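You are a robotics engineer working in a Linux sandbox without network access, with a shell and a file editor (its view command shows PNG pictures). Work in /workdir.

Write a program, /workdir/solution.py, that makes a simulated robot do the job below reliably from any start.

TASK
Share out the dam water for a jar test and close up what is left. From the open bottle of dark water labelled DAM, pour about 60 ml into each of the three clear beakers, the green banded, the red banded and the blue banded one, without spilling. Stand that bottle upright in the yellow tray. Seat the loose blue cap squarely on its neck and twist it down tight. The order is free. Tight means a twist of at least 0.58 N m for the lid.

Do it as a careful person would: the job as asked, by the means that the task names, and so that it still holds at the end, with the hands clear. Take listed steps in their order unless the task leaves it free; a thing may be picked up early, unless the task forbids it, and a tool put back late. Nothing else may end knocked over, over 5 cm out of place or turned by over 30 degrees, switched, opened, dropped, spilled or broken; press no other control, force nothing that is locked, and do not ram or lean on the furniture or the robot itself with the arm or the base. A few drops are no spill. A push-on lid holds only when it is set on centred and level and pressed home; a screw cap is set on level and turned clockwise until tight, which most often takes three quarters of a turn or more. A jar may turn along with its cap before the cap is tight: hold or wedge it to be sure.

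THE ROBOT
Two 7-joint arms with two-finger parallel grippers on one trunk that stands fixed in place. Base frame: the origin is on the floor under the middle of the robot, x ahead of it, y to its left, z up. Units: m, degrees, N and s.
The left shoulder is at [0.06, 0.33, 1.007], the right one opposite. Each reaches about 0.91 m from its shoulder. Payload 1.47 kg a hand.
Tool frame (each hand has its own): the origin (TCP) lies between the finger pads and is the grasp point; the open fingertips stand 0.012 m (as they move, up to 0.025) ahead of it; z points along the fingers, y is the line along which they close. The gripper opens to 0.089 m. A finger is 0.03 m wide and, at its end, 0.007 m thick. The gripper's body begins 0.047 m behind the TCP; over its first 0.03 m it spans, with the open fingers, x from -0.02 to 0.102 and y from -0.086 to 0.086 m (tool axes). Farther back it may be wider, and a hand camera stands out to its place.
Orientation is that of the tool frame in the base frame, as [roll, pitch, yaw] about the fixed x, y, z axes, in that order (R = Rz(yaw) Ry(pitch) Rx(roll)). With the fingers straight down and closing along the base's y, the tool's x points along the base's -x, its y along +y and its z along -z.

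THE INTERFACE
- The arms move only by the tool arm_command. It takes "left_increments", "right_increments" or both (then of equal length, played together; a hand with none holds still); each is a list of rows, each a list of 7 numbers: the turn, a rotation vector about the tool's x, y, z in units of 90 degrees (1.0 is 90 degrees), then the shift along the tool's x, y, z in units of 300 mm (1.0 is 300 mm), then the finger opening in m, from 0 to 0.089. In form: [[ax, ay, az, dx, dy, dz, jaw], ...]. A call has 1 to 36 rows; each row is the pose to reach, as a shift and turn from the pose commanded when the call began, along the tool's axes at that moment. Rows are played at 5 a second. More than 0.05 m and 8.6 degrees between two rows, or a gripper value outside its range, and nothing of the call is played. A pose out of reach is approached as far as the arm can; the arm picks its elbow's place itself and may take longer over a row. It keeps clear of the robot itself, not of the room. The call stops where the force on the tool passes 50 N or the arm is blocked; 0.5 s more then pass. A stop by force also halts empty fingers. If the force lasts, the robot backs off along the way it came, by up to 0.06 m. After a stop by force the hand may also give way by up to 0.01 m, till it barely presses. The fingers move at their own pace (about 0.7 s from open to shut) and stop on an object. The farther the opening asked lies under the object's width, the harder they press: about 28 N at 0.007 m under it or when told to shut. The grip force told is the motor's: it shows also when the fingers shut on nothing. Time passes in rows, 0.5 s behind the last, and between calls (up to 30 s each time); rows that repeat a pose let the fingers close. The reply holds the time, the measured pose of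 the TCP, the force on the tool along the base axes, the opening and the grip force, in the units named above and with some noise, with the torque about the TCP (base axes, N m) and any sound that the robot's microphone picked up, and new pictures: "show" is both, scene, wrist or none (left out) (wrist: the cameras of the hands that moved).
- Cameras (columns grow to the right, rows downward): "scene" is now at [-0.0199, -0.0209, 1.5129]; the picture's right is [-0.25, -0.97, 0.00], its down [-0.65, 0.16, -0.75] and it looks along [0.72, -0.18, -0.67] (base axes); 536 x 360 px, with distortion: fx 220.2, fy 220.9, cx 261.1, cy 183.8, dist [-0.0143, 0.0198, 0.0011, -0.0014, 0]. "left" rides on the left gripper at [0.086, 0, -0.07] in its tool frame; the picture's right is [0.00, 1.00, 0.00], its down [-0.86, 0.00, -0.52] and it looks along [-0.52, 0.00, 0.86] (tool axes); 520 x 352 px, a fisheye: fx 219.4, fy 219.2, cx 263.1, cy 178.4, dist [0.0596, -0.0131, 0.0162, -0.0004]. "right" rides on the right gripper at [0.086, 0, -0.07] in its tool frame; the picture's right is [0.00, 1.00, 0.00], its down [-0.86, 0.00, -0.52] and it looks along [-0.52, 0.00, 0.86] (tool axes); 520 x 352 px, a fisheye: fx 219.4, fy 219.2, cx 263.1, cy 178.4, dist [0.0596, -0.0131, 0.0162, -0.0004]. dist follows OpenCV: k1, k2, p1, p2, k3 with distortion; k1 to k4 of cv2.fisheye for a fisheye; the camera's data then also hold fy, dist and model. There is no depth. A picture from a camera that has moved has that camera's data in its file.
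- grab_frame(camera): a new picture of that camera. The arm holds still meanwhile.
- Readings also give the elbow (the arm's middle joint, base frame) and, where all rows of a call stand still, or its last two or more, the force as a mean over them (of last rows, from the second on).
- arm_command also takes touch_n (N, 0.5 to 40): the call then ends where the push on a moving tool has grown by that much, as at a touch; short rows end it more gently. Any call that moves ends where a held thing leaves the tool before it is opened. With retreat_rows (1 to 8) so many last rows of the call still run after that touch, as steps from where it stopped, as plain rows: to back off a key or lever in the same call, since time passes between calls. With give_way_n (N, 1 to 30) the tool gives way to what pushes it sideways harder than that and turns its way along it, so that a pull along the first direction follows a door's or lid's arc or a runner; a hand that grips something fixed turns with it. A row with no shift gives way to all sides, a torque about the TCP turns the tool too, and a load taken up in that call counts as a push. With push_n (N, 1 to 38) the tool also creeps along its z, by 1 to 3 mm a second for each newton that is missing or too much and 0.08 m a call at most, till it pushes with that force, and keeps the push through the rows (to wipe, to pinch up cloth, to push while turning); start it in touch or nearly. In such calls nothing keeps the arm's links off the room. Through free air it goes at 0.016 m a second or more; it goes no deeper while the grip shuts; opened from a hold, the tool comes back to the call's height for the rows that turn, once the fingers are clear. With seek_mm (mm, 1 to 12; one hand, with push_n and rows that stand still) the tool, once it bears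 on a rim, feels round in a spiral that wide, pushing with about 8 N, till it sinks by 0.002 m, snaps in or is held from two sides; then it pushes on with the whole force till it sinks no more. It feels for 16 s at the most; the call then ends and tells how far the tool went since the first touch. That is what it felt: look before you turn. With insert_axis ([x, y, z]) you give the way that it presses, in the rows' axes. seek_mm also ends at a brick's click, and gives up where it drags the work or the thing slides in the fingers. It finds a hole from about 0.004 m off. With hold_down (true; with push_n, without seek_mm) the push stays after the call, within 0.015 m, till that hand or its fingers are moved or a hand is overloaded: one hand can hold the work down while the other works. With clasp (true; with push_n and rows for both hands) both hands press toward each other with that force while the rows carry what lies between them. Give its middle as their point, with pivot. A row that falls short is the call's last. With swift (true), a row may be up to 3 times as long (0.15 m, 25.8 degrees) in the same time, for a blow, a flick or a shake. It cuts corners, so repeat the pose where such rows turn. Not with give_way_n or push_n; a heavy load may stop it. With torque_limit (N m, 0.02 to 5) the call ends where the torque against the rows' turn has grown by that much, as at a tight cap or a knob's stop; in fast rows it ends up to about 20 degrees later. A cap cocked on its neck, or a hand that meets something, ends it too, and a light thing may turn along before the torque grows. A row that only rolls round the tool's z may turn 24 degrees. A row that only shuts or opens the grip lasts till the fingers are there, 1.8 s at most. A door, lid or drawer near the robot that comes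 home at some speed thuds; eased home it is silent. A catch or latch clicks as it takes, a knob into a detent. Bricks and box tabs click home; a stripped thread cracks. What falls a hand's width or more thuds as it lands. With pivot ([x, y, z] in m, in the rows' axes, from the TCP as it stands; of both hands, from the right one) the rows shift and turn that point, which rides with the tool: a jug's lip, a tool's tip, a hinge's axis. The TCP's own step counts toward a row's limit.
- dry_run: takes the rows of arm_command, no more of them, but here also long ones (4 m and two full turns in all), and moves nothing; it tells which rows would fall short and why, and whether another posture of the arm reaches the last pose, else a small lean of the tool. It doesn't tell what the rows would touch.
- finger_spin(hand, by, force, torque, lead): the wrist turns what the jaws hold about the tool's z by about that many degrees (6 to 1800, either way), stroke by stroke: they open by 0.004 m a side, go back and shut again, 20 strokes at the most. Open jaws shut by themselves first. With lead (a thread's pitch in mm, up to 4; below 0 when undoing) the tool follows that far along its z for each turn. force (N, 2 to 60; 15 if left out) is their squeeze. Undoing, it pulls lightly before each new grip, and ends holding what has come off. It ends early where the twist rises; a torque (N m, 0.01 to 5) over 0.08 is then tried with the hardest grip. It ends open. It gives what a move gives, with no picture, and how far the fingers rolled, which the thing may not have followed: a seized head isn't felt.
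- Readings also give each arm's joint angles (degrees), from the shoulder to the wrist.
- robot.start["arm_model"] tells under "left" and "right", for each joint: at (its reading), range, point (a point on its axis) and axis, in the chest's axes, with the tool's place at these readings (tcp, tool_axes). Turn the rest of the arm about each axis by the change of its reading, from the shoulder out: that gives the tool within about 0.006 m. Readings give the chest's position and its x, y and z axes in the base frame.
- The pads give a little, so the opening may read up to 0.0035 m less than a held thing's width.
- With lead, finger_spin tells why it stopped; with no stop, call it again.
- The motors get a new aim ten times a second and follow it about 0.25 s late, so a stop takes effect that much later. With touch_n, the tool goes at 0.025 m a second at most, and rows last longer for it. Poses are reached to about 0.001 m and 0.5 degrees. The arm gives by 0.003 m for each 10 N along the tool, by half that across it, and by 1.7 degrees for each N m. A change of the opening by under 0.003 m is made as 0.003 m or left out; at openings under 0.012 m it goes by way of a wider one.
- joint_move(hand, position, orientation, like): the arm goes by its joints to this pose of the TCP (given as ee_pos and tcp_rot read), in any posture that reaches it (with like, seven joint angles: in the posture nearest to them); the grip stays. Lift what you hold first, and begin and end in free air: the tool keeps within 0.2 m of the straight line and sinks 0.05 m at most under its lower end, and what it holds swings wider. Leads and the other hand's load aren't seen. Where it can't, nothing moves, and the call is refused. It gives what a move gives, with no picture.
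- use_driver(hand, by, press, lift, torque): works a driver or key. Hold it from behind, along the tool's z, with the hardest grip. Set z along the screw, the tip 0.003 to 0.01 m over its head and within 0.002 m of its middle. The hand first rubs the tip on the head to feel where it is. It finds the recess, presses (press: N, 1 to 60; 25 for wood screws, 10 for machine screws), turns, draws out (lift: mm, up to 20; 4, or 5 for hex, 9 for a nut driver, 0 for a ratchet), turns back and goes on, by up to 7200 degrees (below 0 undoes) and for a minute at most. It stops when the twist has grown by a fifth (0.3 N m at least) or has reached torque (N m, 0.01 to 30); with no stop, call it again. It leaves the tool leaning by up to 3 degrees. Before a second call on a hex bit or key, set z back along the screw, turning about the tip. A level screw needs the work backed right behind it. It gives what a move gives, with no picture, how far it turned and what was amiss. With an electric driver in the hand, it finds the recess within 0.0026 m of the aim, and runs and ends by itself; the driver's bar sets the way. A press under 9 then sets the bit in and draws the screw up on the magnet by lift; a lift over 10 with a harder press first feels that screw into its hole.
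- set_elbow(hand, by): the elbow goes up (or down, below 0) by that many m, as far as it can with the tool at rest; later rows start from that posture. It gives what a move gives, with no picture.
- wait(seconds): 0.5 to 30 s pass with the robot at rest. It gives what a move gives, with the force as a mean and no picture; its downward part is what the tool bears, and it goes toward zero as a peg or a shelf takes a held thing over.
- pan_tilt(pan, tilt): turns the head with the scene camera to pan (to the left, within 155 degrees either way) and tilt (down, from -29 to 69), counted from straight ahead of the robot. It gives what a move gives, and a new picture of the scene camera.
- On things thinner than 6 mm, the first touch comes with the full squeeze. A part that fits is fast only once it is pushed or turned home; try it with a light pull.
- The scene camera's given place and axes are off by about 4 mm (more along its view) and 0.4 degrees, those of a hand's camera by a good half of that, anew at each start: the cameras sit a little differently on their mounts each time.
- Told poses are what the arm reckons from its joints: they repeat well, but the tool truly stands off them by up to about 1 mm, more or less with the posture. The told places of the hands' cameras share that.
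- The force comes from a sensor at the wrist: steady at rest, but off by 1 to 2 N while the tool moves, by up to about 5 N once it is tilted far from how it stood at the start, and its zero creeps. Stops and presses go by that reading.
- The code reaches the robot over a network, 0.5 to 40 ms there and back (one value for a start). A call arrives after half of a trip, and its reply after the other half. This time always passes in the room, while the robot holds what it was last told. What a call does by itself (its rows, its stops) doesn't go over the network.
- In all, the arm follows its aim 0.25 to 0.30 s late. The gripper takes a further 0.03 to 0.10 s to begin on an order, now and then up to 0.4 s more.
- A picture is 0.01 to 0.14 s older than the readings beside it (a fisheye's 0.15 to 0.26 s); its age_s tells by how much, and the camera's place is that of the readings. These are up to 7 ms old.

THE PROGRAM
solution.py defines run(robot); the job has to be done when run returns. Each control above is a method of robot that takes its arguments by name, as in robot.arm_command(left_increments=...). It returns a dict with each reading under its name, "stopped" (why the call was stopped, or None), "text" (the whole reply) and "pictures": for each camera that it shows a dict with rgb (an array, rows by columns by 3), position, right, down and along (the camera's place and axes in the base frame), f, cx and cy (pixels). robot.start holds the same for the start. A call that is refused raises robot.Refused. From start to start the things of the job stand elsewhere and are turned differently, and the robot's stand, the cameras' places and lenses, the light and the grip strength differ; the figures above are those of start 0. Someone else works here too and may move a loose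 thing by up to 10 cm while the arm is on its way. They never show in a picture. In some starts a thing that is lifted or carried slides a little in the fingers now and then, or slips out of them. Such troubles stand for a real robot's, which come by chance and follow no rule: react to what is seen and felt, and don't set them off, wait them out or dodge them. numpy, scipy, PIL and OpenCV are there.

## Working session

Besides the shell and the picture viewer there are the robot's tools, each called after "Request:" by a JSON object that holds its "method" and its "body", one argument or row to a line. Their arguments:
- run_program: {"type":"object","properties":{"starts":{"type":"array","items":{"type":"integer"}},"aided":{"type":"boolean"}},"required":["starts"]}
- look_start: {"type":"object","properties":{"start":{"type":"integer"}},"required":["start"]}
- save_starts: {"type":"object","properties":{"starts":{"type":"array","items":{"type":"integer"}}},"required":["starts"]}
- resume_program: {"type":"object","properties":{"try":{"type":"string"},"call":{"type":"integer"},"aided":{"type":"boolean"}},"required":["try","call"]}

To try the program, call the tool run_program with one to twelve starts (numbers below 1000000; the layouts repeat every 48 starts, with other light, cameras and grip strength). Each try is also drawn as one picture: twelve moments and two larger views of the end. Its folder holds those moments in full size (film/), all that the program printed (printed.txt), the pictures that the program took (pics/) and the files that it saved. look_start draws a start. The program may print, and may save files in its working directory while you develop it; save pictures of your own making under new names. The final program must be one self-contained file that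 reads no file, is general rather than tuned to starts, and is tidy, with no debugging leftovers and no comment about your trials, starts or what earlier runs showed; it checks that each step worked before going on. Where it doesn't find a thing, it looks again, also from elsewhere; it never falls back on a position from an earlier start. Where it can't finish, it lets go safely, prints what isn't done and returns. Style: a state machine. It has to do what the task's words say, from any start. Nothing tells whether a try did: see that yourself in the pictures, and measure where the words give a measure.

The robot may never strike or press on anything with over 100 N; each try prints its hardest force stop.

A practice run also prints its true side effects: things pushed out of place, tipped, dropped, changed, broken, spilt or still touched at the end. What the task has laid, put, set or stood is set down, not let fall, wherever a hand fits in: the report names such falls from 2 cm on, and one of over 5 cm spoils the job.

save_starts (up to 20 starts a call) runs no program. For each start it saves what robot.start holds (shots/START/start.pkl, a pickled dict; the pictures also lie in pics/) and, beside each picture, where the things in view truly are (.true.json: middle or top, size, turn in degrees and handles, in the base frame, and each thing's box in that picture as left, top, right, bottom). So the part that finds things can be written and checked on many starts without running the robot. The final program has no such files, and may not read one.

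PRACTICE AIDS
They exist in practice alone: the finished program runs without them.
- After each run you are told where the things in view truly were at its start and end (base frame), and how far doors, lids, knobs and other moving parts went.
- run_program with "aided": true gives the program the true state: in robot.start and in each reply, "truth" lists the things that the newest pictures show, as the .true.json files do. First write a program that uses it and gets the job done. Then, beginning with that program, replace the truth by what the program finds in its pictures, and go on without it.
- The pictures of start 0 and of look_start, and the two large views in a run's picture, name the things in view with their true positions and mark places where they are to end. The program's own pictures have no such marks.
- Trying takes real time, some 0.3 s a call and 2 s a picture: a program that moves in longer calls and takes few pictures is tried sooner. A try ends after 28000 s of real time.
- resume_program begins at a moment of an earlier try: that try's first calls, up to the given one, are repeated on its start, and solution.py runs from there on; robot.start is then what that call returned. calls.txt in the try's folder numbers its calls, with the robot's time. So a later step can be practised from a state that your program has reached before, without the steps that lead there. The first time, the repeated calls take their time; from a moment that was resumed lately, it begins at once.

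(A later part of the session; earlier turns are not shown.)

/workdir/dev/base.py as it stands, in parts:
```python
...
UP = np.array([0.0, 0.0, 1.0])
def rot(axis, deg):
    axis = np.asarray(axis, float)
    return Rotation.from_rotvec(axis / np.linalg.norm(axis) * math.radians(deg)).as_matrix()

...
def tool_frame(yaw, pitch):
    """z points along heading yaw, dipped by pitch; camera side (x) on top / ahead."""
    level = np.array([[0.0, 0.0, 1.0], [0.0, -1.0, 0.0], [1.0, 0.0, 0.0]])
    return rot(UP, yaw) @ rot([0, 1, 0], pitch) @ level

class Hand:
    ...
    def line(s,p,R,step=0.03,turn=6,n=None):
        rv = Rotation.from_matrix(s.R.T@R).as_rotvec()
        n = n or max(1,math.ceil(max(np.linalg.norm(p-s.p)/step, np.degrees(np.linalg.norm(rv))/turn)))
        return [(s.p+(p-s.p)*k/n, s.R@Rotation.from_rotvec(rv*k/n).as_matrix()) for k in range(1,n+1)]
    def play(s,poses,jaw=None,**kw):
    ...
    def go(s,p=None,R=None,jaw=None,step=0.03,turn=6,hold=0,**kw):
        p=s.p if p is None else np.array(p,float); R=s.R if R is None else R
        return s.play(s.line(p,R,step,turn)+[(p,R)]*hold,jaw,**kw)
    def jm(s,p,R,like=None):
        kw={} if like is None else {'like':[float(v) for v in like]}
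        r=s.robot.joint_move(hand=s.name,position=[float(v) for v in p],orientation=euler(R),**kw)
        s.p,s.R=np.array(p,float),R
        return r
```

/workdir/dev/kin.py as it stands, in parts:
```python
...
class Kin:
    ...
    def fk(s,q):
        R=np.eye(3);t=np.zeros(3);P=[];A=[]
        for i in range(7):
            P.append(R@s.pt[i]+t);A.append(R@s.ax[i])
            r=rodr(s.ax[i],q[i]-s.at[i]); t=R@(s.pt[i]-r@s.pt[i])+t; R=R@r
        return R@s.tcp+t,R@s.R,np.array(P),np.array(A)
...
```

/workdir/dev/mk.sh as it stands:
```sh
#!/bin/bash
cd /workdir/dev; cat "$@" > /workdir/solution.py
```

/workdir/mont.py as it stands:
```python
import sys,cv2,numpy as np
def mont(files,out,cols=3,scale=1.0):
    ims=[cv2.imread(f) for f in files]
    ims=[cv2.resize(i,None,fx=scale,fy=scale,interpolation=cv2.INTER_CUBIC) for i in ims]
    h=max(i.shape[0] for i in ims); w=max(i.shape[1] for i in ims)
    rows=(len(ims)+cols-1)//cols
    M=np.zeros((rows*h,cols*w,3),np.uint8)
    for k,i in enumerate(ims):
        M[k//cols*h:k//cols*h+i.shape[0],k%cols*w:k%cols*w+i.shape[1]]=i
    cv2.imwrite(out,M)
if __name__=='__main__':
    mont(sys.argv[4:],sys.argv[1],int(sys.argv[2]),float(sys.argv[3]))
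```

View /tmp/m.png

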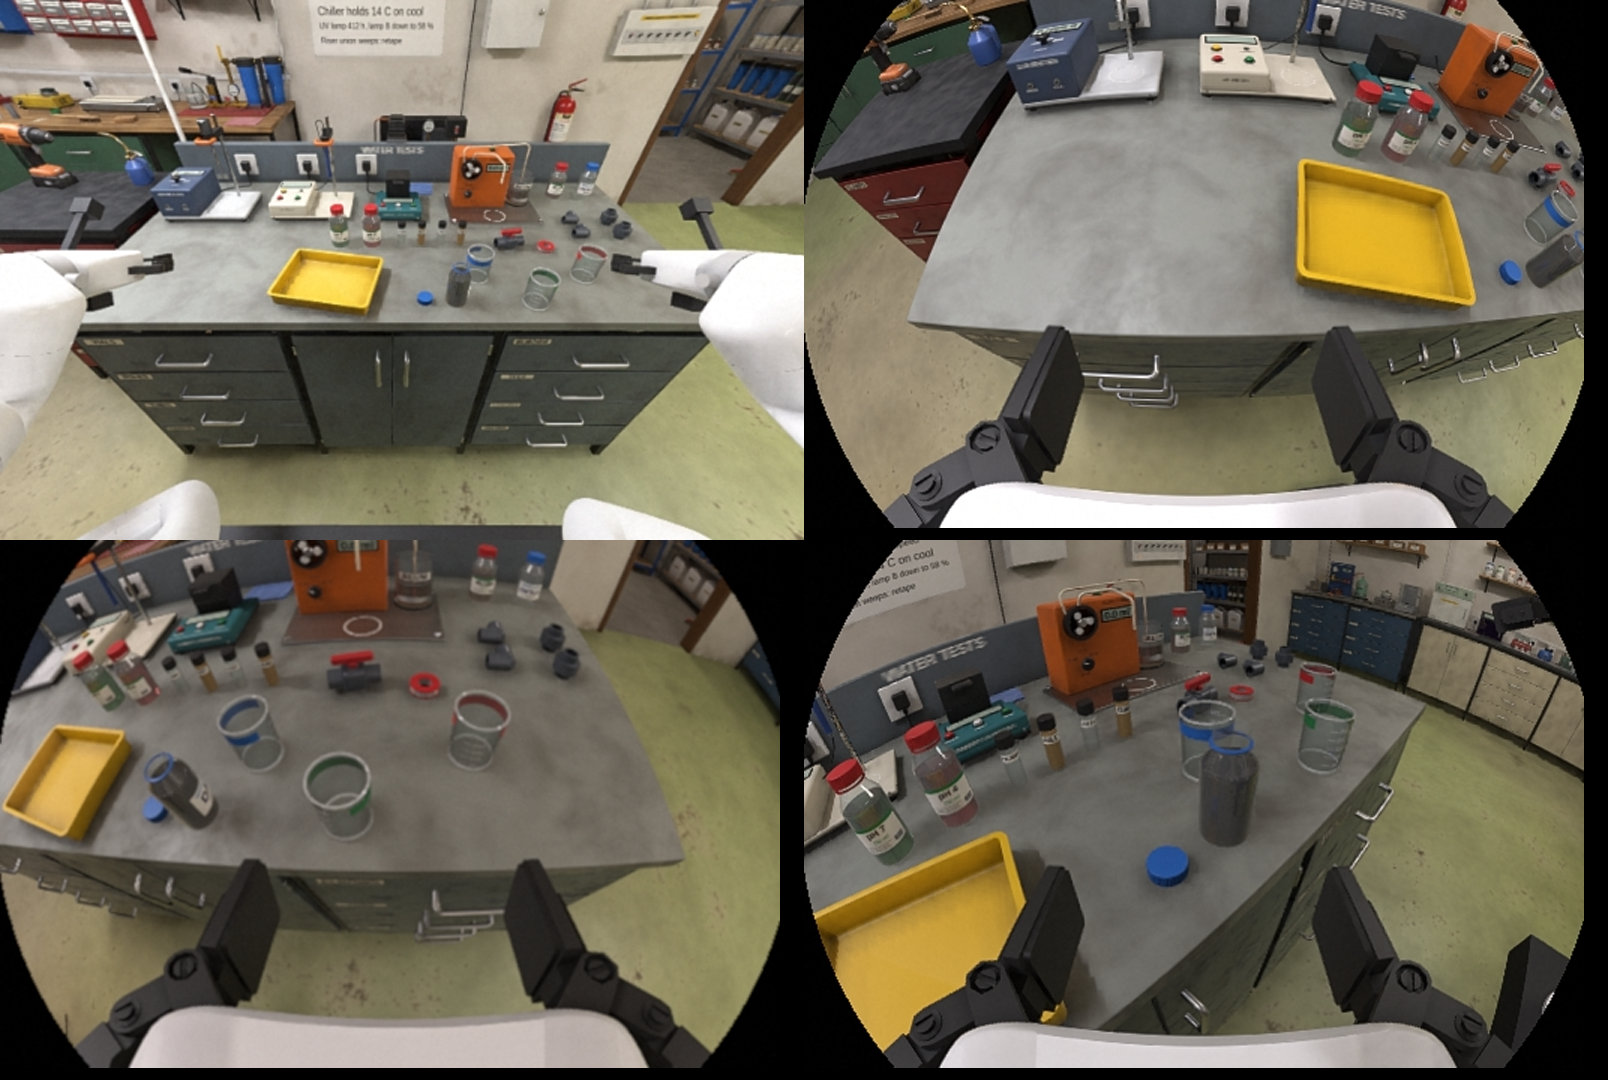

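```bash
cd /workdir/dev && cat >> base.py <<'E'

def cam_pose(eye, target, roll=0, below=0):
    """Tool pose that puts the hand camera at eye with target `below` degrees under the image centre."""
    d=np.array(target,float)-eye
    yaw=math.degrees(math.atan2(d[1],d[0])); el=math.degrees(math.atan2(-d[2],np.hypot(d[0],d[1])))
    R=rot(d,roll)@tool_frame(yaw,el-31-below)
    return np.array(eye)-R@np.array([0.086,0,-0.07]),R
def J(r,h): return np.round(r[h+'_joint angles']).astype(int).tolist()
E
cat > e2.py <<'E'
def run(robot):
    L,Rr=Hand(robot,'left'),Hand(robot,'right')
    r=L.jm([0.45,0.45,1.15],tool_frame(0,30))
    r=Rr.jm([0.45,-0.45,1.15],tool_frame(0,30))
    o=[]
    for i in range(30):
        r=robot.wait(seconds=3); o.append((r['t'],r['left_mean force'][2],r['right_mean force'][2]))
    print(o)
    B=np.array([0.628,-0.172,0.95]); G=np.array([0.624,-0.388,0.92])
    for eye,t in [([0.46,-0.2,1.06],B),([0.40,-0.2,1.0],B),([0.52,-0.19,1.10],B),([0.42,-0.39,1.0],G),([0.48,-0.39,1.1],G)]:
        p,R=cam_pose(np.array(eye),t,below=-12)
        r=Rr.go(p,R,show='wrist',hold=2); print(J(r,'right'),r['right_ee_pos'])
    r=Rr.go([0.45,-0.25,1.15],tool_frame(0,0)); print(J(r,'right'))
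    p,R=cam_pose(np.array([0.38,0.1,1.16]),[0.35,-0.25,1.15],below=-15)
    r=L.jm(p,R); print(J(r,'left'))
    robot.grab_frame(camera='left')
    r=Rr.go(R=Rr.R@rot([0,0,1],90),hold=2);print(J(r,'right')); robot.grab_frame(camera='left')
    r=Rr.go(jaw=0.06,hold=4); robot.grab_frame(camera='left')
    r=Rr.go(jaw=0.04,hold=4); robot.grab_frame(camera='left')
    r=Rr.go([0.5,-0.25,1.15],tool_frame(0,0),jaw=0.089)
    r=Rr.go([0.63,-0.088,1.08],tool_frame(20,90),show='wrist',hold=2); print(J(r,'right'))
    r=Rr.go([0.63,-0.088,1.04],tool_frame(20,90),show='wrist',hold=2); print(J(r,'right'))
E
./mk.sh base.py e2.py
```

```text
(no output)
```

Request:
{"method": "run_program", "body": {
  "starts": [0],
  "aided": true
}}

```text
start 0: the program ran to its end; ended at 144 s after 49 calls; force stops 0; side effects: none; picture: runs/006_start0/film.png
truly, at the start (base frame, m): sample bottle middle [0.628, -0.172, 0.946], turned 33.0 degrees; green banded beaker middle [0.624, -0.388, 0.925], turned -125.0 degrees; red banded beaker middle [0.732, -0.562, 0.925], turned -106.0 degrees; blue banded beaker middle [0.73, -0.247, 0.925], turned 15.0 degrees; yellow fittings tray top [0.69, 0.178, 0.883], turned -101.0 degrees; lid middle [0.63, -0.088, 0.888], turned 0.0 degrees
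truly, at the end (base frame, m): sample bottle middle [0.628, -0.172, 0.946], turned 33.0 degrees; green banded beaker middle [0.624, -0.388, 0.925], turned -125.0 degrees; red banded beaker middle [0.732, -0.562, 0.925], turned -106.0 degrees; blue banded beaker middle [0.73, -0.247, 0.925], turned 15.0 degrees; yellow fittings tray top [0.69, 0.178, 0.883], turned -101.0 degrees; lid middle [0.63, -0.088, 0.888], turned 0.0 degrees; sample vial middle [0.9, -0.095, 0.922], turned -90.0 degrees; sample vial middle [0.9, -0.03, 0.922], turned -90.0 degrees; sample vial middle [0.9, -0.16, 0.922], turned -90.0 degrees; fittings tray middle [0.69, 0.178, 0.9], turned -101.0 degrees; lid middle [0.9, 0.067, 1.008], turned -90.0 degrees; sample vial middle [0.9, -0.225, 0.922], turned -90.0 degrees; pH four buffer bottle middle [0.9, 0.067, 0.946], turned -90.0 degrees; lid middle [0.9, 0.172, 1.008], turned -90.0 degrees; pH seven buffer bottle middle [0.9, 0.172, 0.946], turned -90.0 degrees; ball valve handle middle [0.88, -0.38, 0.94], turned to -0.0 degrees (shut 0.0, open 90.0)
truly, parts that move: ball valve handle turns from 0 (shut) to 90 (open) degrees: -0 at the start, -0 to -0 on the way, -0 at the end; elbows drawer slides from 0 (shut) to 368 (open) mm: 0 at the start, 0 to 0 on the way, 0 at the end
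[(8.2, 0.26, 0.0), (11.7, 0.28, 0.01), (15.2, 0.28, 0.01), (18.7, 0.29, 0.05), (22.2, 0.29, 0.02), (25.7, 0.28, 0.01), (29.2, 0.3, 0.02), (32.7, 0.31, -0.02), (36.2, 0.32, -0.01), (39.7, 0.28, 0.02), (43.2, 0.27, 0.05), (46.7, 0.25, 0.04), (50.2, 0.25, 0.05), (53.7, 0.24, 0.04), (57.2, 0.23, 0.0), (60.7, 0.23, -0.02), (64.2, 0.26, -0.03), (67.7, 0.28, -0.03), (71.2, 0.24, -0.01), (74.7, 0.24, 0.0), (78.2, 0.24, -0.05), (81.7, 0.25, -0.04), (85.2, 0.25, -0.01), (88.8, 0.26, 0.05), (92.2, 0.28, 0.04), (95.8, 0.28, 0.05), (99.2, 0.27, 0.05), (102.8, 0.25, 0.03), (106.3, 0.28, 0.02), (109.8, 0.25, 0.05)]
[67, 16, -42, 164, 14, -70, 10] [0.507, -0.1921, 0.9601]
[77, 61, -41, 157, 41, -94, 46] [0.479, -0.1898, 0.9224]
[153, 19, -138, 158, -12, -19, 24] [0.5277, -0.1885, 0.9889]
[117, -54, -138, 163, -28, -95, -41] [0.4864, -0.3893, 0.911]
[96, 27, -131, 158, -67, -48, 56] [0.4932, -0.3898, 0.9895]
[124, 72, -139, 170, -42, -50, 76]
[22, -8, -10, 148, 104, 95, -141]
[148, 56, -141, 174, -11, -40, 130]
[176, -47, -113, 48, -44, 104, 20]
[168, -47, -111, 60, -44, 96, 23]
```

```bash
cd /workdir/runs/006_start0; ls pics/*.png | tr '\n' ' '; python3 ../../mont.py /tmp/m.png 3 1.1 $(ls pics/*.png | tail -n +4)
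```

```text
pics/000_left.png pics/000_right.png pics/000_scene.png pics/048_right.png pics/050_right.png pics/051_right.png pics/052_right.png pics/054_right.png pics/058_left.png pics/060_left.png pics/062_left.png pics/065_left.png pics/067_right.png pics/069_right.png 
```

View /tmp/m.png

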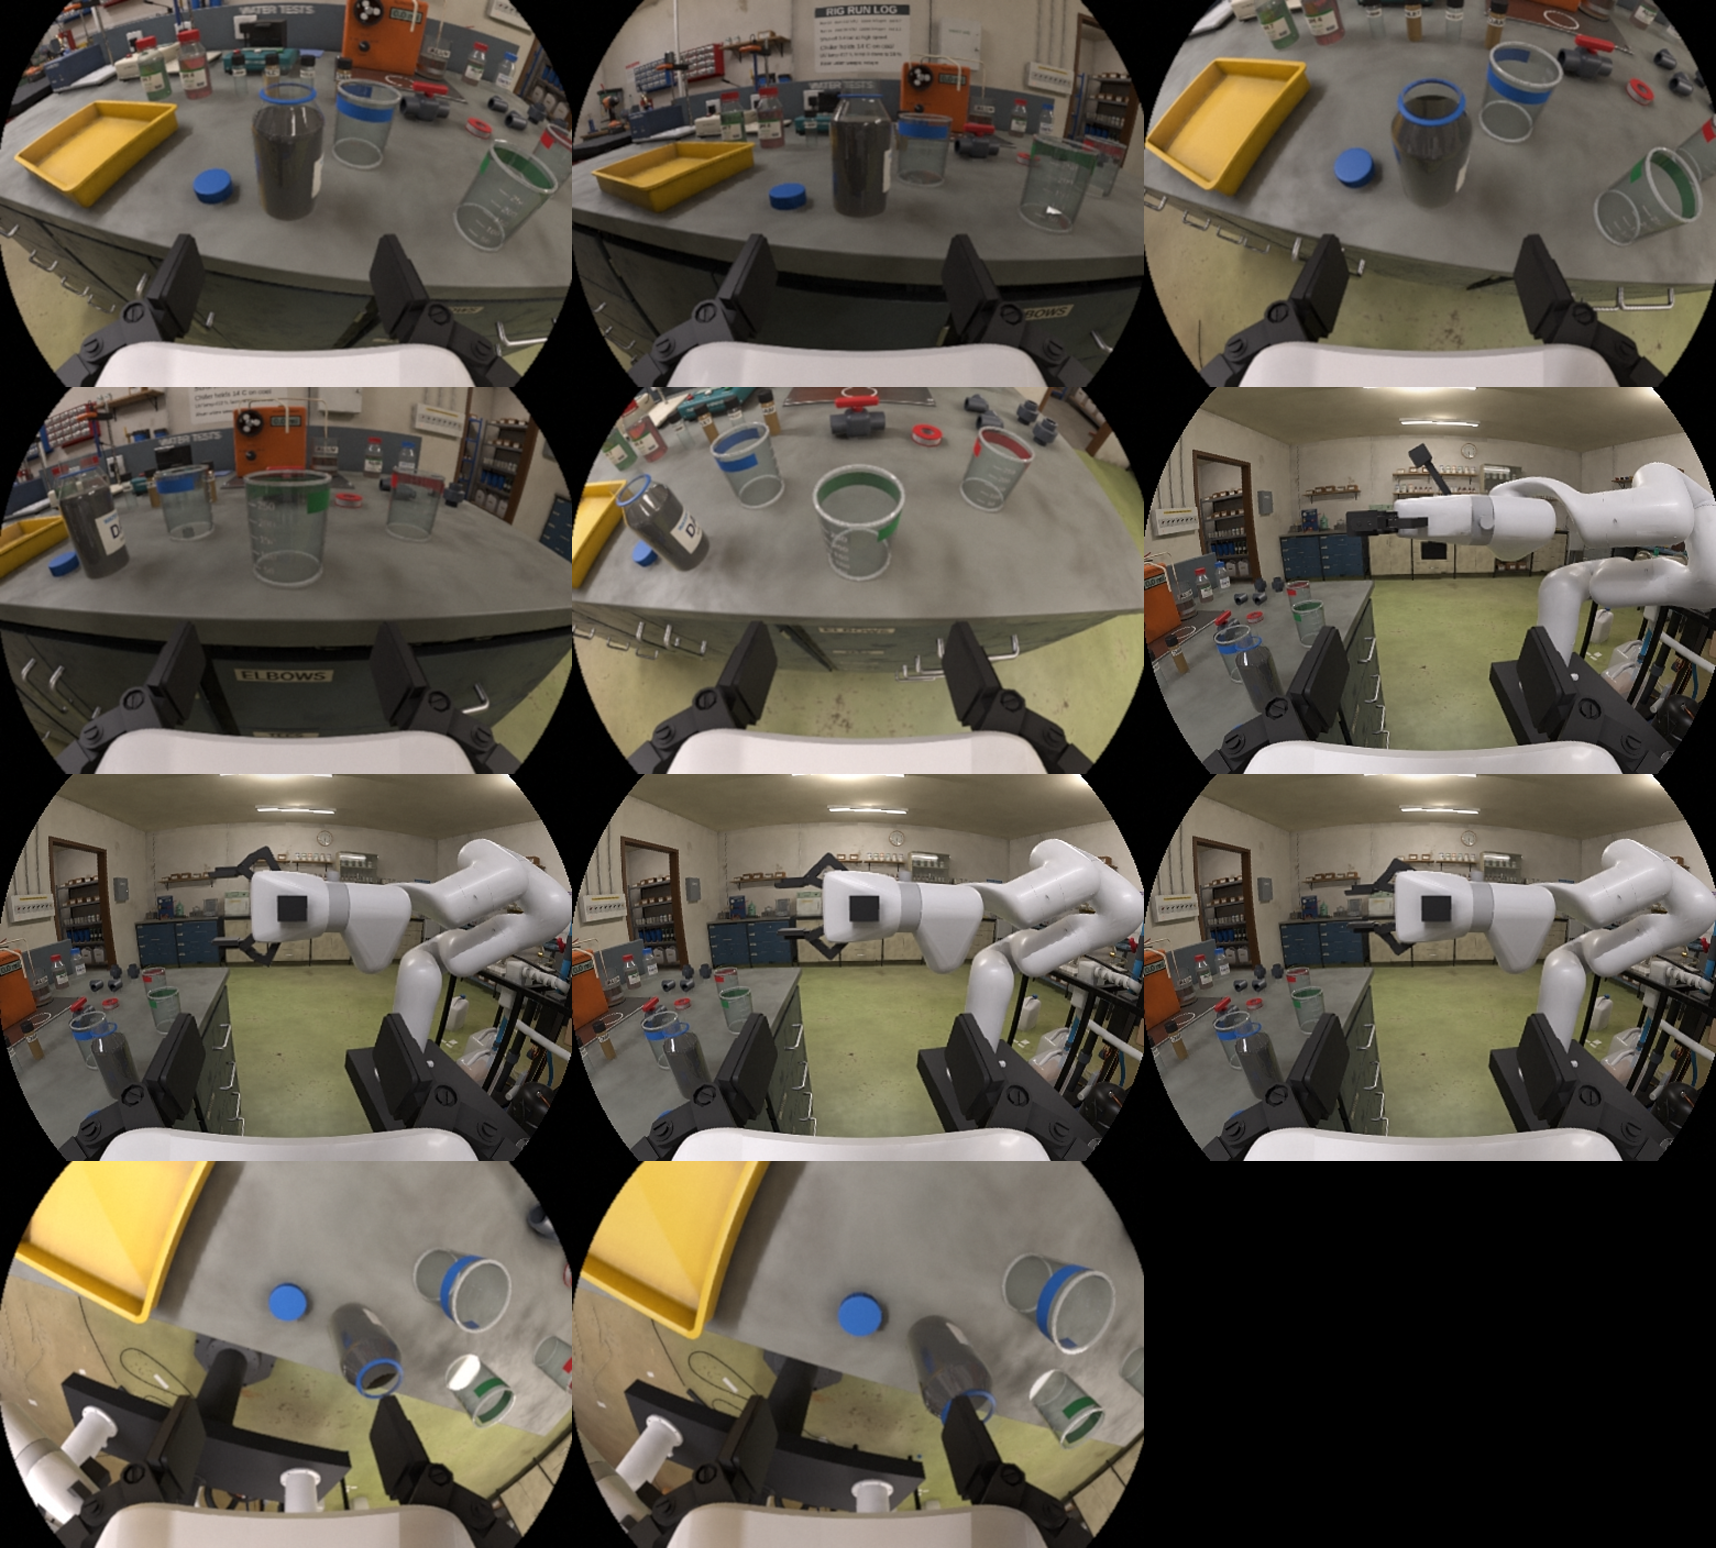

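```bash
cd /workdir/dev && cat > cam.py <<'E'

def project(pic, pts):
    """Pixels (..., 2) of base-frame points (..., 3)."""
    d = np.asarray(pts, float) - pic['position']
    x, y, z = d @ pic['right'], d @ pic['down'], d @ pic['along']
    k = pic['dist']
    if pic['model'] == 'fisheye':
        r = np.maximum(np.hypot(x, y), 1e-9)
        t = np.arctan2(r, z)
        t2 = np.minimum(t, 1.5) ** 2
        s = t * (1 + t2 * (k[0] + t2 * (k[1] + t2 * (k[2] + t2 * k[3])))) / r
        u, v = x * s, y * s
    else:
        z = np.maximum(z, 1e-3)
        x, y = x / z, y / z
        r2 = np.minimum(x * x + y * y, 4.0)
        s = 1 + r2 * (k[0] + r2 * (k[1] + r2 * k[4]))
        u = x * s + 2 * k[2] * x * y + k[3] * (r2 + 2 * x * x)
        v = y * s + k[2] * (r2 + 2 * y * y) + 2 * k[3] * x * y
    return np.stack([pic['cx'] + pic['f'] * u, pic['cy'] + pic['fy'] * v], -1)
E
cat > tools.py <<'E'
import json,glob,os,sys
exec(open('/workdir/dev/base.py').read()); exec(open('/workdir/dev/cam.py').read())
def load(f):
    f=f[:-4] if f.endswith('.png') else f
    p=json.load(open(f+'.json'))
    for k in ('position','right','down','along','dist'): p[k]=np.array(p[k],float)
    p['rgb']=cv2.imread(f+'.png')[:,:,::-1].copy(); return p
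def side_rect(pic,c,w=0.05,z0=0.87,z1=1.03,s=5000,grid=True):
    d=np.array([c[0],c[1],0])-pic['position']; d[2]=0; d/=np.linalg.norm(d); v=np.array([d[1],-d[0],0])
    a=np.arange(-w,w,1/s); z=np.arange(z1,z0,-1/s)
    P=np.array([c[0],c[1],0])+a[None,:,None]*v+z[:,None,None]*UP
    uv=project(pic,P).astype(np.float32)
    im=cv2.remap(pic['rgb'][:,:,::-1],uv[...,0],uv[...,1],cv2.INTER_CUBIC)
    im=np.clip(im.astype(float)*1.5,0,255).astype(np.uint8)
    if grid:
        for k in np.arange(round(z0*100),z1*100):
            y=int(round((z1-k/100)*s)); cv2.line(im,(0,y),(25,y),(0,255,255),1); cv2.putText(im,str(int(k*10-880)),(0,y-2),0,0.4,(0,255,255))
        for k in range(-int(w*100),int(w*100)+1):
            x=int(round((k/100+w)*s)); cv2.line(im,(x,0),(x,15),(0,255,255),1)
    return im
E
python3 - <<'E'
from tools import *
d='/workdir/runs/006_start0/pics/'
a=side_rect(load(d+'050_right'),[0.628,-0.172]); b=side_rect(load(d+'048_right'),[0.628,-0.172]); c=side_rect(load(d+'052_right'),[0.624,-0.388])
cv2.imwrite('/tmp/m.png',np.hstack([a,b,c]))
E
```

```text
(no output)
```

View /tmp/m.png

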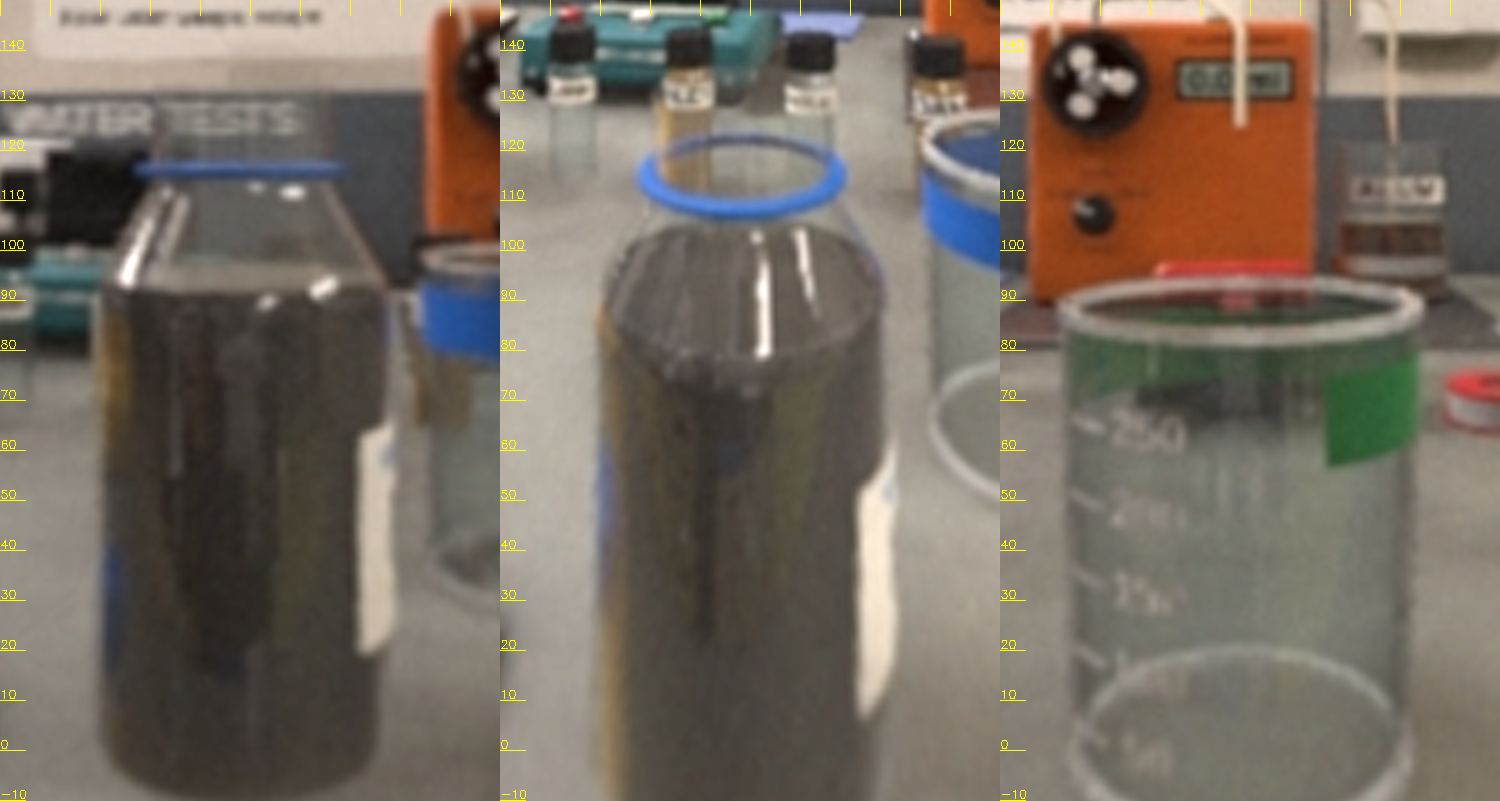

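```bash
cd /workdir/dev && cat > iktest.py <<'E'
from kin import *
np.set_printoptions(precision=3,suppress=True,linewidth=150)
S=pickle.load(open('../shots/0/start.pkl','rb'))
K={h:Kin(S['arm_model'][h],np.array(S['chest position'])) for h in ('left','right')}
def step(k,q,p,R,W=np.ones(7),mid=0):
    for it in range(30):
        p0,R0,P,A=k.fk(q)
        e=np.r_[p-p0,0.3*Rotation.from_matrix(R@R0.T).as_rotvec()]
        if np.linalg.norm(e)<1e-5: break
        Jm=np.vstack([np.cross(A,p0-P).T,0.3*A.T])/W
        dq=Jm.T@np.linalg.solve(Jm@Jm.T+1e-5*np.eye(6),e)/W
        q=np.clip(q+dq*min(1,0.2/np.abs(dq).max()),k.rng[:,0],k.rng[:,1])
    return q
def follow(k,q,p,R,**kw):
    p0,R0,_,_=k.fk(q); rv=Rotation.from_matrix(R0.T@R).as_rotvec()
    for t in np.linspace(0,1,30)[1:]:
        q=step(k,q,p0+(p-p0)*t,R0@Rotation.from_rotvec(rv*t).as_matrix(),**kw)
    return q
seq=[[-15.6,-49.2,-4.2,153,39,23.1,-49.2],[67,16,-42,164,14,-70,10],[77,61,-41,157,41,-94,46],[153,19,-138,158,-12,-19,24],[117,-54,-138,163,-28,-95,-41],[96,27,-131,158,-67,-48,56],[124,72,-139,170,-42,-50,76],[148,56,-141,174,-11,-40,130]]
k=K['right']
for a,b in zip(seq,seq[1:]):
    p,R,P,_=k.fk(np.radians(b)); q=follow(k,np.radians(a),p,R)
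    print(np.array(b),np.degrees(q).round(),P[3],k.fk(q)[2][3],P[4])
k=K['left'];a=[-31.3,-49.1,7.2,151.1,56.9,31.3,-61.5];b=[-25.1,-21.9,58.0,139.5,151.2,35.8,-139.3]
p,R,P,_=k.fk(np.radians(b)); q=follow(k,np.radians(a),p,R);print(np.array(b),np.degrees(q).round(),P[3],k.fk(q)[2][3])
E
python3 iktest.py
```

```text
[ 67  16 -42 164  14 -70  10] [ 71.  17. -46. 164.  13. -70.  11.] [ 0.139 -0.235  1.278] [ 0.136 -0.229  1.277] [ 0.257 -0.246  0.947]
[ 77  61 -41 157  41 -94  46] [ 75.  60. -40. 157.  41. -95.  45.] [ 0.156 -0.069  1.114] [ 0.162 -0.073  1.119] [ 0.248 -0.269  0.841]
[ 153   19 -138  158  -12  -19   24] [ 157.   18. -140.  158.   -4.  -19.   17.] [ 0.024 -0.272  1.297] [ 0.025 -0.278  1.298] [ 0.294 -0.259  1.072]
[ 117  -54 -138  163  -28  -95  -41] [ 118.  -54. -139.  163.  -28.  -95.  -40.] [ 0.209 -0.546  1.148] [ 0.211 -0.543  1.149] [ 0.236 -0.341  0.864]
[  96   27 -131  158  -67  -48   56] [  98.   26. -133.  158.  -67.  -47.   55.] [ 0.089 -0.224  1.284] [ 0.084 -0.229  1.286] [ 0.265 -0.455  1.086]
[ 124   72 -139  170  -42  -50   76] [ 124.   72. -139.  170.  -42.  -50.   76.] [-0.06  -0.09   1.135] [-0.061 -0.09   1.136] [ 0.203 -0.321  1.133]
[ 148   56 -141  174  -11  -40  130] [ 148.   56. -141.  174.  -11.  -40.  130.] [-0.109 -0.185  1.205] [-0.109 -0.184  1.204] [ 0.204 -0.297  1.091]
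[ -25.1  -21.9   58.   139.5  151.2   35.8 -139.3] [ -24.  -21.   57.  139.  151.   35. -140.] [0.003 0.254 1.289] [0.005 0.257 1.291]
```

```bash
cd /workdir/dev && cat > e3.py <<'E'
def unit(deg): return np.array([math.cos(math.radians(deg)),math.sin(math.radians(deg)),0])
def run(robot):
    L,H=Hand(robot,'left'),Hand(robot,'right')
    B=np.array([0.628,-0.172,0.88]); G=np.array([0.624,-0.388,0.88])
    r=L.jm([0.45,0.45,1.15],tool_frame(0,30))
    yaw,al,hg=15,22,0.062
    R0=tool_frame(yaw,al); g=B+UP*hg
    r=H.jm(g-R0[:,2]*0.10+UP*0.08,R0,like=[0,-20,0,140,0,0,0]); print(J(r,'right'))
    r=H.go(g-R0[:,2]*0.10); print(J(r,'right'))
    r=H.go(g,step=0.015,show='wrist',hold=2); print(J(r,'right'))
    def W(s=3):
        r=robot.wait(seconds=s); return r['right_mean force'],r['right_moment']
    print('empty',W())
    r=H.go(jaw=0.045,hold=5,show='wrist'); print(r['text'])
    print('grip',W())
    r=H.go(g+UP*0.015,step=0.005,hold=2); print('lifted',W(),W())
    u=unit(-60); ax=np.cross(UP,u)
    lip0=u*0.0175+UP*(0.133-hg)
    def pose(th):
        T=rot(ax,th); zl=1.005+max(0,(60-th))*0.0006
        lip=G-u*(0.015+max(0,55-th)*0.0012); lip[2]=zl
        return lip-T@lip0,T@R0
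    r=H.go(H.p+UP*0.1,step=0.01)
    p,R=pose(0); r=H.go(p+UP*0.09,R,step=0.01); r=H.go(p,step=0.01,show='both',hold=2); print(J(r,'right'))
    pe,Re=cam_pose(np.array([0.66,-0.02,1.12]),G+UP*0.08,below=-12); r=L.jm(pe,Re)
    print('upright',W())
    r=H.play([pose(t) for t in range(2,46,2)]); print(J(r,'right'))
    ths=list(range(46,101,3)); last=44
    for t in ths:
        r=H.play([pose(x) for x in np.linspace(last,t,4)[1:]]); last=t
        a=[robot.wait(seconds=s)['right_mean force'][2] for s in (1,1,3)]
        print('fwd',t,r['t'],r['right_ft_force'][2],a,r['right_width'],[l for l in r['text'].split('\n') if 'ound' in l or 'hear' in l])
        if t in (61,70,82,94): robot.grab_frame(camera='right'); robot.grab_frame(camera='left')
    print(J(r,'right'))
    for t in ths[::-2]:
        r=H.play([pose(x) for x in np.linspace(last,t,4)[1:]]); last=t
        print('back',t,W(3))
    r=H.play([pose(t) for t in range(44,-1,-4)],show='both'); print('upright',W())
    r=H.go(H.p+UP*0.1,step=0.01);  r=H.go(g+UP*0.1,step=0.01); r=H.go(g+UP*0.015,step=0.01); print('lifted',W(),W())
    r=H.go(g-UP*0.005,step=0.004,touch_n=3); print(r['text'])
    r=H.go(jaw=0.089,hold=4); print('empty',W())
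    r=H.go(g-R0[:,2]*0.10)
    p,R=cam_pose(np.array([0.46,-0.36,1.02]),G+UP*0.02,below=-12); H.go(p,R,show='wrist',hold=2)
E
./mk.sh base.py e3.py
```

```text
(no output)
```

Request:
{"method": "run_program", "body": {
  "starts": [0],
  "aided": true
}}

```text
start 0: the program ran to its end; ended at 272 s after 132 calls; force stops 0; side effects: none; picture: runs/007_start0/film.png
truly, at the start (base frame, m): sample bottle middle [0.628, -0.172, 0.946], turned 33.0 degrees; green banded beaker middle [0.624, -0.388, 0.925], turned -125.0 degrees; red banded beaker middle [0.732, -0.562, 0.925], turned -106.0 degrees; blue banded beaker middle [0.73, -0.247, 0.925], turned 15.0 degrees; yellow fittings tray top [0.69, 0.178, 0.883], turned -101.0 degrees; lid middle [0.63, -0.088, 0.888], turned 0.0 degrees
truly, at the end (base frame, m): sample bottle middle [0.628, -0.173, 0.946], turned 32.0 degrees; green banded beaker middle [0.624, -0.388, 0.925], turned -125.0 degrees; red banded beaker middle [0.732, -0.562, 0.925], turned -106.0 degrees; blue banded beaker middle [0.73, -0.247, 0.925], turned 15.0 degrees; yellow fittings tray top [0.69, 0.178, 0.883], turned -101.0 degrees; lid middle [0.63, -0.088, 0.888], turned 0.0 degrees; sample vial middle [0.9, -0.095, 0.922], turned -90.0 degrees; sample vial middle [0.9, -0.03, 0.922], turned -90.0 degrees; sample vial middle [0.9, -0.16, 0.922], turned -90.0 degrees; lid middle [0.9, 0.067, 1.008], turned -90.0 degrees; fittings tray middle [0.69, 0.178, 0.9], turned -101.0 degrees; pH four buffer bottle middle [0.9, 0.067, 0.946], turned -90.0 degrees; sample vial middle [0.9, -0.225, 0.922], turned -90.0 degrees; lid middle [0.9, 0.172, 1.008], turned -90.0 degrees; pH seven buffer bottle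 middle [0.9, 0.172, 0.946], turned -90.0 degrees; elbows drawer middle [0.708, -0.587, 0.706], slid to 0.0 (shut 0.0, open 0.368)
truly, parts that move: ball valve handle turns from 0 (shut) to 90 (open) degrees: -0 at the start, -0 to -0 on the way, -0 at the end; elbows drawer slides from 0 (shut) to 368 (open) mm: 0 at the start, 0 to 0 on the way, 0 at the end
8, -2.58, -2.6] 0.058 []
fwd 64 94.4 -2.7 [-2.59, -2.57, -2.57] 0.058 []
fwd 67 102.0 -2.4 [-2.55, -2.55, -2.5] 0.058 []
fwd 70 109.7 -2.4 [-2.32, -2.29, -2.34] 0.058 []
fwd 73 117.3 -2.4 [-2.29, -2.24, -2.22] 0.058 []
fwd 76 125.0 -2.0 [-2.03, -1.97, -1.95] 0.058 []
fwd 79 132.6 -1.8 [-1.83, -1.77, -1.74] 0.058 []
fwd 82 140.2 -1.6 [-1.59, -1.5, -1.41] 0.058 []
fwd 85 147.8 -1.2 [-1.24, -1.19, -1.18] 0.058 []
fwd 88 155.5 -1.1 [-0.98, -0.93, -0.87] 0.058 []
fwd 91 163.1 -0.8 [-0.76, -0.72, -0.66] 0.058 []
fwd 94 170.7 -0.8 [-0.52, -0.47, -0.44] 0.058 []
fwd 97 178.4 -0.5 [-0.47, -0.41, -0.41] 0.058 []
fwd 100 186.0 -0.5 [-0.44, -0.41, -0.41] 0.058 []
[-55, 35, 32, 109, -103, -64, 148]
back 100 ([0.4, -0.39, -0.46], [0.01, 0.0, 0.1])
back 94 ([0.43, -0.45, -0.33], [-0.02, 0.02, 0.12])
back 88 ([0.47, -0.52, -0.18], [-0.01, 0.03, 0.13])
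back 82 ([0.52, -0.45, -0.23], [-0.02, 0.04, 0.11])
back 76 ([0.73, -0.51, -0.16], [-0.03, 0.06, 0.14])
back 70 ([0.53, -0.49, -0.23], [-0.01, 0.06, 0.15])
back 64 ([0.61, -0.54, -0.12], [0.0, 0.05, 0.12])
back 58 ([0.76, -0.38, -0.16], [-0.01, 0.05, 0.14])
back 52 ([0.67, -0.5, -0.24], [0.0, 0.05, 0.13])
back 46 ([0.61, -0.4, -0.16], [-0.01, 0.05, 0.1])
upright ([0.63, -0.36, -0.43], [0.01, 0.0, 0.1])
lifted ([0.5, -0.49, -0.27], [0.02, 0.0, 0.12]) ([0.54, -0.5, -0.22], [0.01, 0.03, 0.12])
STOP stopped in row 6 (right hand): the force on the tool changed by as much as was asked; the commanded pose now lies on the row's line, as far along as the tool got
t: 262.6
left_ee_pos: [0.6539, -0.0829, 1.0286]
left_tcp_rot: [-178.5, -85.6, -97.1]
left_ft_force: [0.7, -0.6, 0.4]
left_moment: [0.05, -0.02, -0.08]
left_width: 0.0887
left_finger_force: 0.0
left_joint angles: [6.3, 44.2, 16.3, 76.2, 82.4, 71.4, -118.9]
left_elbow: [0.2968, 0.289, 1.182]
right_ee_pos: [0.628, -0.1727, 0.942]
right_tcp_rot: [-179.9, -68.0, 15.1]
right_ft_force: [0.4, -0.7, 0.8]
right_moment: [0.0, 0.05, 0.12]
right_width: 0.058
right_finger_force: 27.4
right_joint angles: [-24.5, 27.8, 47.3, 140.5, 14.1, -51.5, -26.2]
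right_elbow: [0.2289, -0.3653, 1.25]
right joints allow a turn about the tool's z of: [300.0, -300.0]
chest position: [0.0001, 0.0001, 1.0071]
chest axes: [[1.0, 0.0, 0.0], [0.0, 1.0, 0.0], [0.0, 0.0, 1.0]]
head pan, tilt: [-14.3, 41.8]
stopped in row 6 (right hand): the force on the tool changed by as much as was asked; the commanded pose now lies on the row's line, as far along as the tool got
empty ([0.63, -0.47, 0.14], [0.01, 0.04, 0.12])
```

```bash
cd /workdir/runs/007_start0; grep -v '^left\|^chest\|^head' printed.txt | head -32; python3 ../../mont.py /tmp/m.png 3 1.0 $(ls pics/*.png | tail -n +5 | grep -v scene)
```

```text
[-25, -20, 31, 157, -25, -32, 27]
[-35, 1, 52, 161, 2, -49, -2]
[-22, 27, 44, 141, 14, -52, -24]
empty ([-0.16, 0.02, 0.07], [-0.03, 0.01, 0.02])
t: 15.3
right_ee_pos: [0.628, -0.1719, 0.9421]
right_tcp_rot: [179.9, -68.1, 15.0]
right_ft_force: [0.1, 0.8, 0.5]
right_mean force: [0.0, 0.57, 0.42]
right_moment: [0.0, -0.02, 0.05]
right_width: 0.058
right_finger_force: 28.0
right_joint angles: [-21.8, 26.8, 44.3, 140.6, 13.5, -51.6, -24.2]
right_elbow: [0.2279, -0.358, 1.2509]
right joints allow a turn about the tool's z of: [300.0, -300.0]
grip ([0.06, 0.91, 0.79], [-0.02, 0.0, 0.04])
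lifted ([0.13, -0.16, -2.64], [0.0, -0.01, 0.07]) ([0.18, -0.2, -2.63], [-0.01, -0.02, 0.05])
[-44, 9, 35, 154, -28, -49, 4]
upright ([-0.14, -0.15, -2.63], [-0.01, -0.02, 0.03])
[-59, 19, 36, 132, -84, -43, 82]
fwd 46 48.6 -2.7 [-2.74, -2.73, -2.79] 0.058 []
fwd 49 56.3 -2.8 [-2.63, -2.63, -2.66] 0.058 []
fwd 52 63.9 -2.6 [-2.57, -2.59, -2.58] 0.058 []
fwd 55 71.5 -2.7 [-2.6, -2.65, -2.68] 0.058 []
fwd 58 79.1 -2.6 [-2.61, -2.62, -2.59] 0.058 []
fwd 61 86.8 -2.5 [-2.58, -2.58, -2.6] 0.058 []
fwd 64 94.4 -2.7 [-2.59, -2.57, -2.57] 0.058 []
fwd 67 102.0 -2.4 [-2.55, -2.55, -2.5] 0.058 []
fwd 70 109.7 -2.4 [-2.32, -2.29, -2.34] 0.058 []
fwd 73 117.3 -2.4 [-2.29, -2.24, -2.22] 0.058 []
fwd 76 125.0 -2.0 [-2.03, -1.97, -1.95] 0.058 []
fwd 79 132.6 -1.8 [-1.83, -1.77, -1.74] 0.058 []
```

View /tmp/m.png

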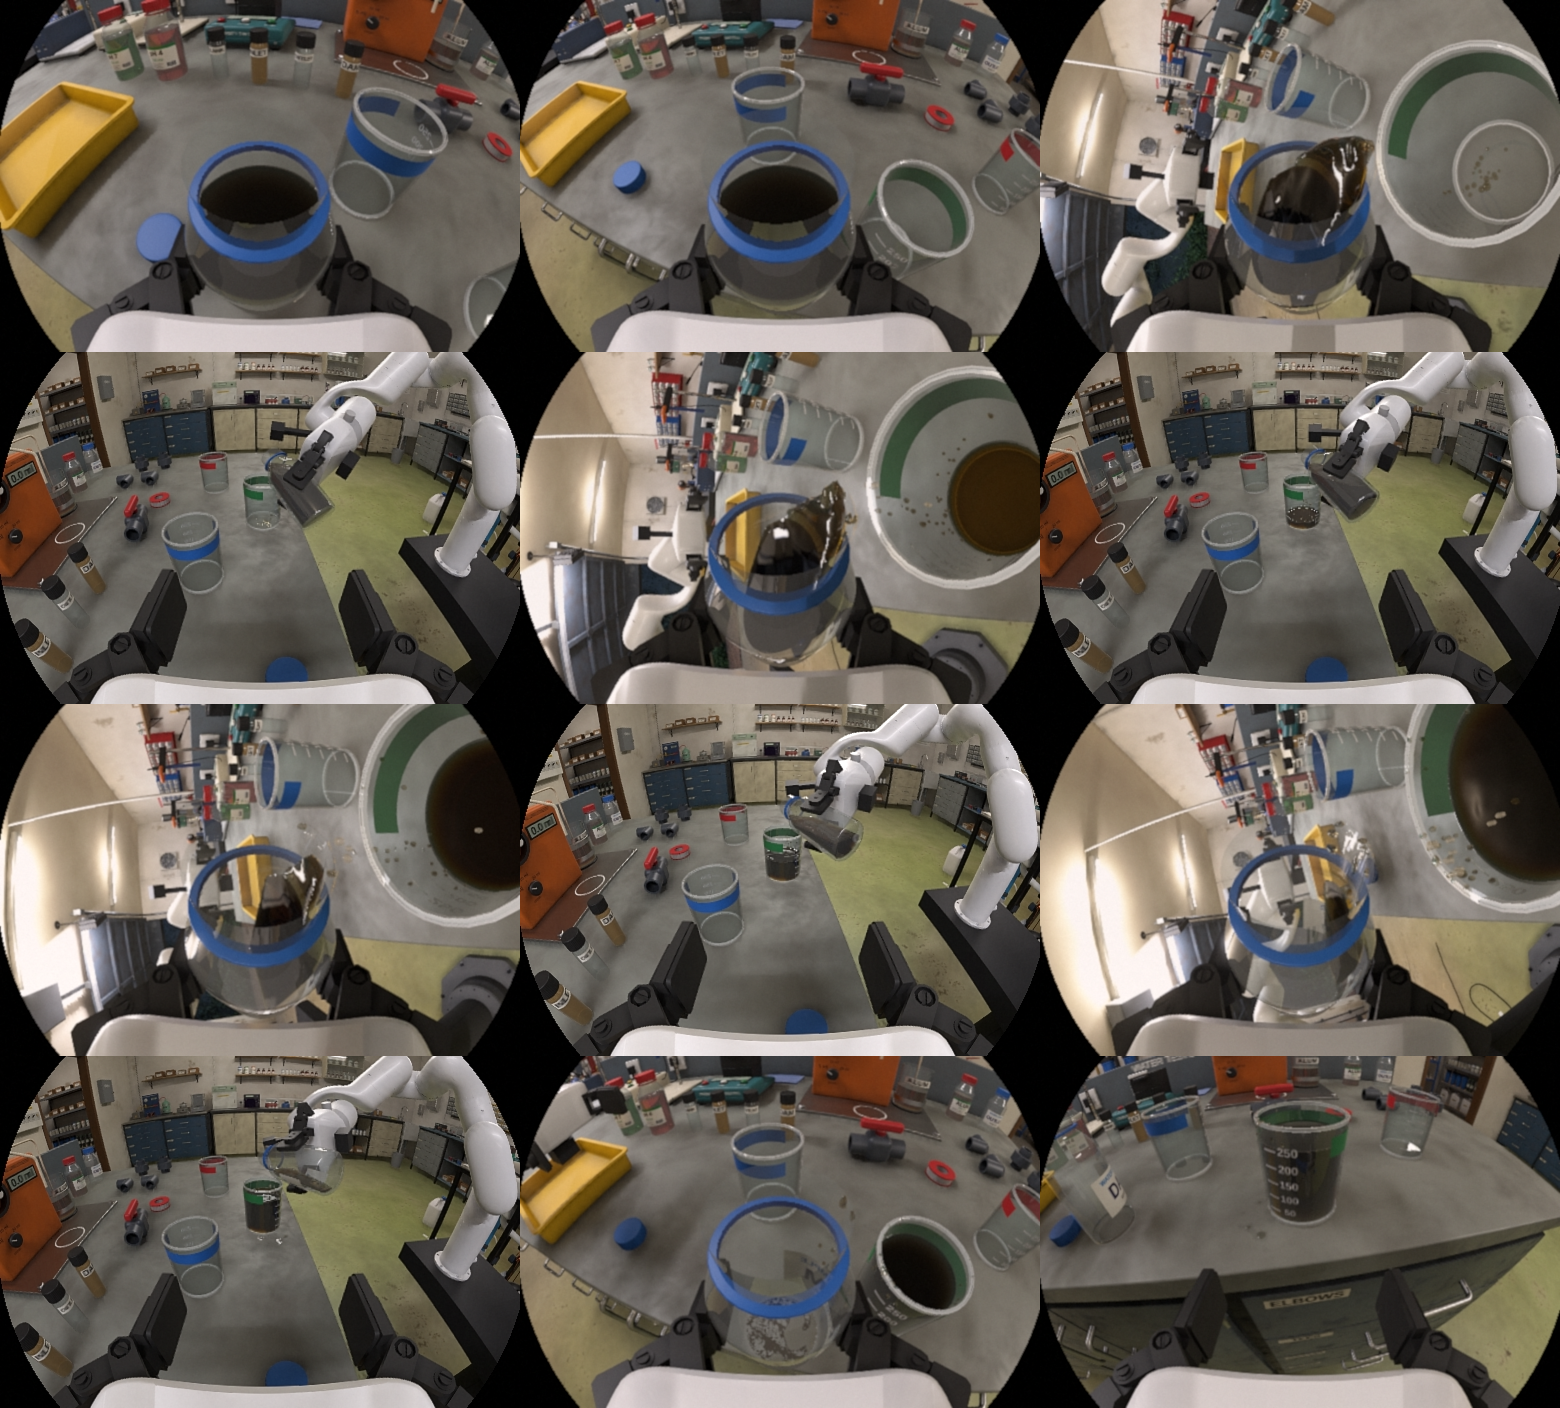

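```bash
cd /workdir/runs/007_start0; ls -la --time-style=full-iso pics/*.png | awk '{print $7,$9}' | tr '\n' ' '; ls -la --time-style=full-iso /workdir/solution.py; python3 - <<'E'
import cv2,glob,numpy as np
f=sorted(glob.glob('pics/*_right.png')); g=sorted(glob.glob('pics/*_left.png'))
def c(fn,x,y,w,h,s): return cv2.resize(cv2.imread(fn)[y:y+h,x:x+w],None,fx=s,fy=s,interpolation=cv2.INTER_CUBIC)
a=np.hstack([c(f[5],200,10,320,240,2.5),c(f[6],200,0,320,240,2.5)])
b=np.hstack([c(g[2],220,80,100,120,4),c(g[4],220,80,100,120,4),c(f[-1],170,30,160,160,3)[:480,:400],c(f[-2],290,100,200,240,2)])
cv2.imwrite('/tmp/m.png',np.vstack([a,b]))
E
```

```text
00:00:00.000000000 pics/000_left.png 00:00:00.000000000 pics/000_right.png 00:00:00.000000000 pics/000_scene.png 00:00:00.000000000 pics/005_right.png 00:00:00.000000000 pics/008_right.png 00:00:00.000000000 pics/018_right.png 00:00:00.000000000 pics/018_scene.png 00:00:00.000000000 pics/054_right.png 00:00:00.000000000 pics/055_left.png 00:00:00.000000000 pics/071_right.png 00:00:00.000000000 pics/072_left.png 00:00:00.000000000 pics/093_right.png 00:00:00.000000000 pics/094_left.png 00:00:00.000000000 pics/114_right.png 00:00:00.000000000 pics/115_left.png 00:00:00.000000000 pics/149_right.png 00:00:00.000000000 pics/149_scene.png 00:00:00.000000000 pics/161_right.png -rw-r--r-- 1 agent agent 5296 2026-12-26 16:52:34.548026437 +0000 /workdir/solution.py
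```

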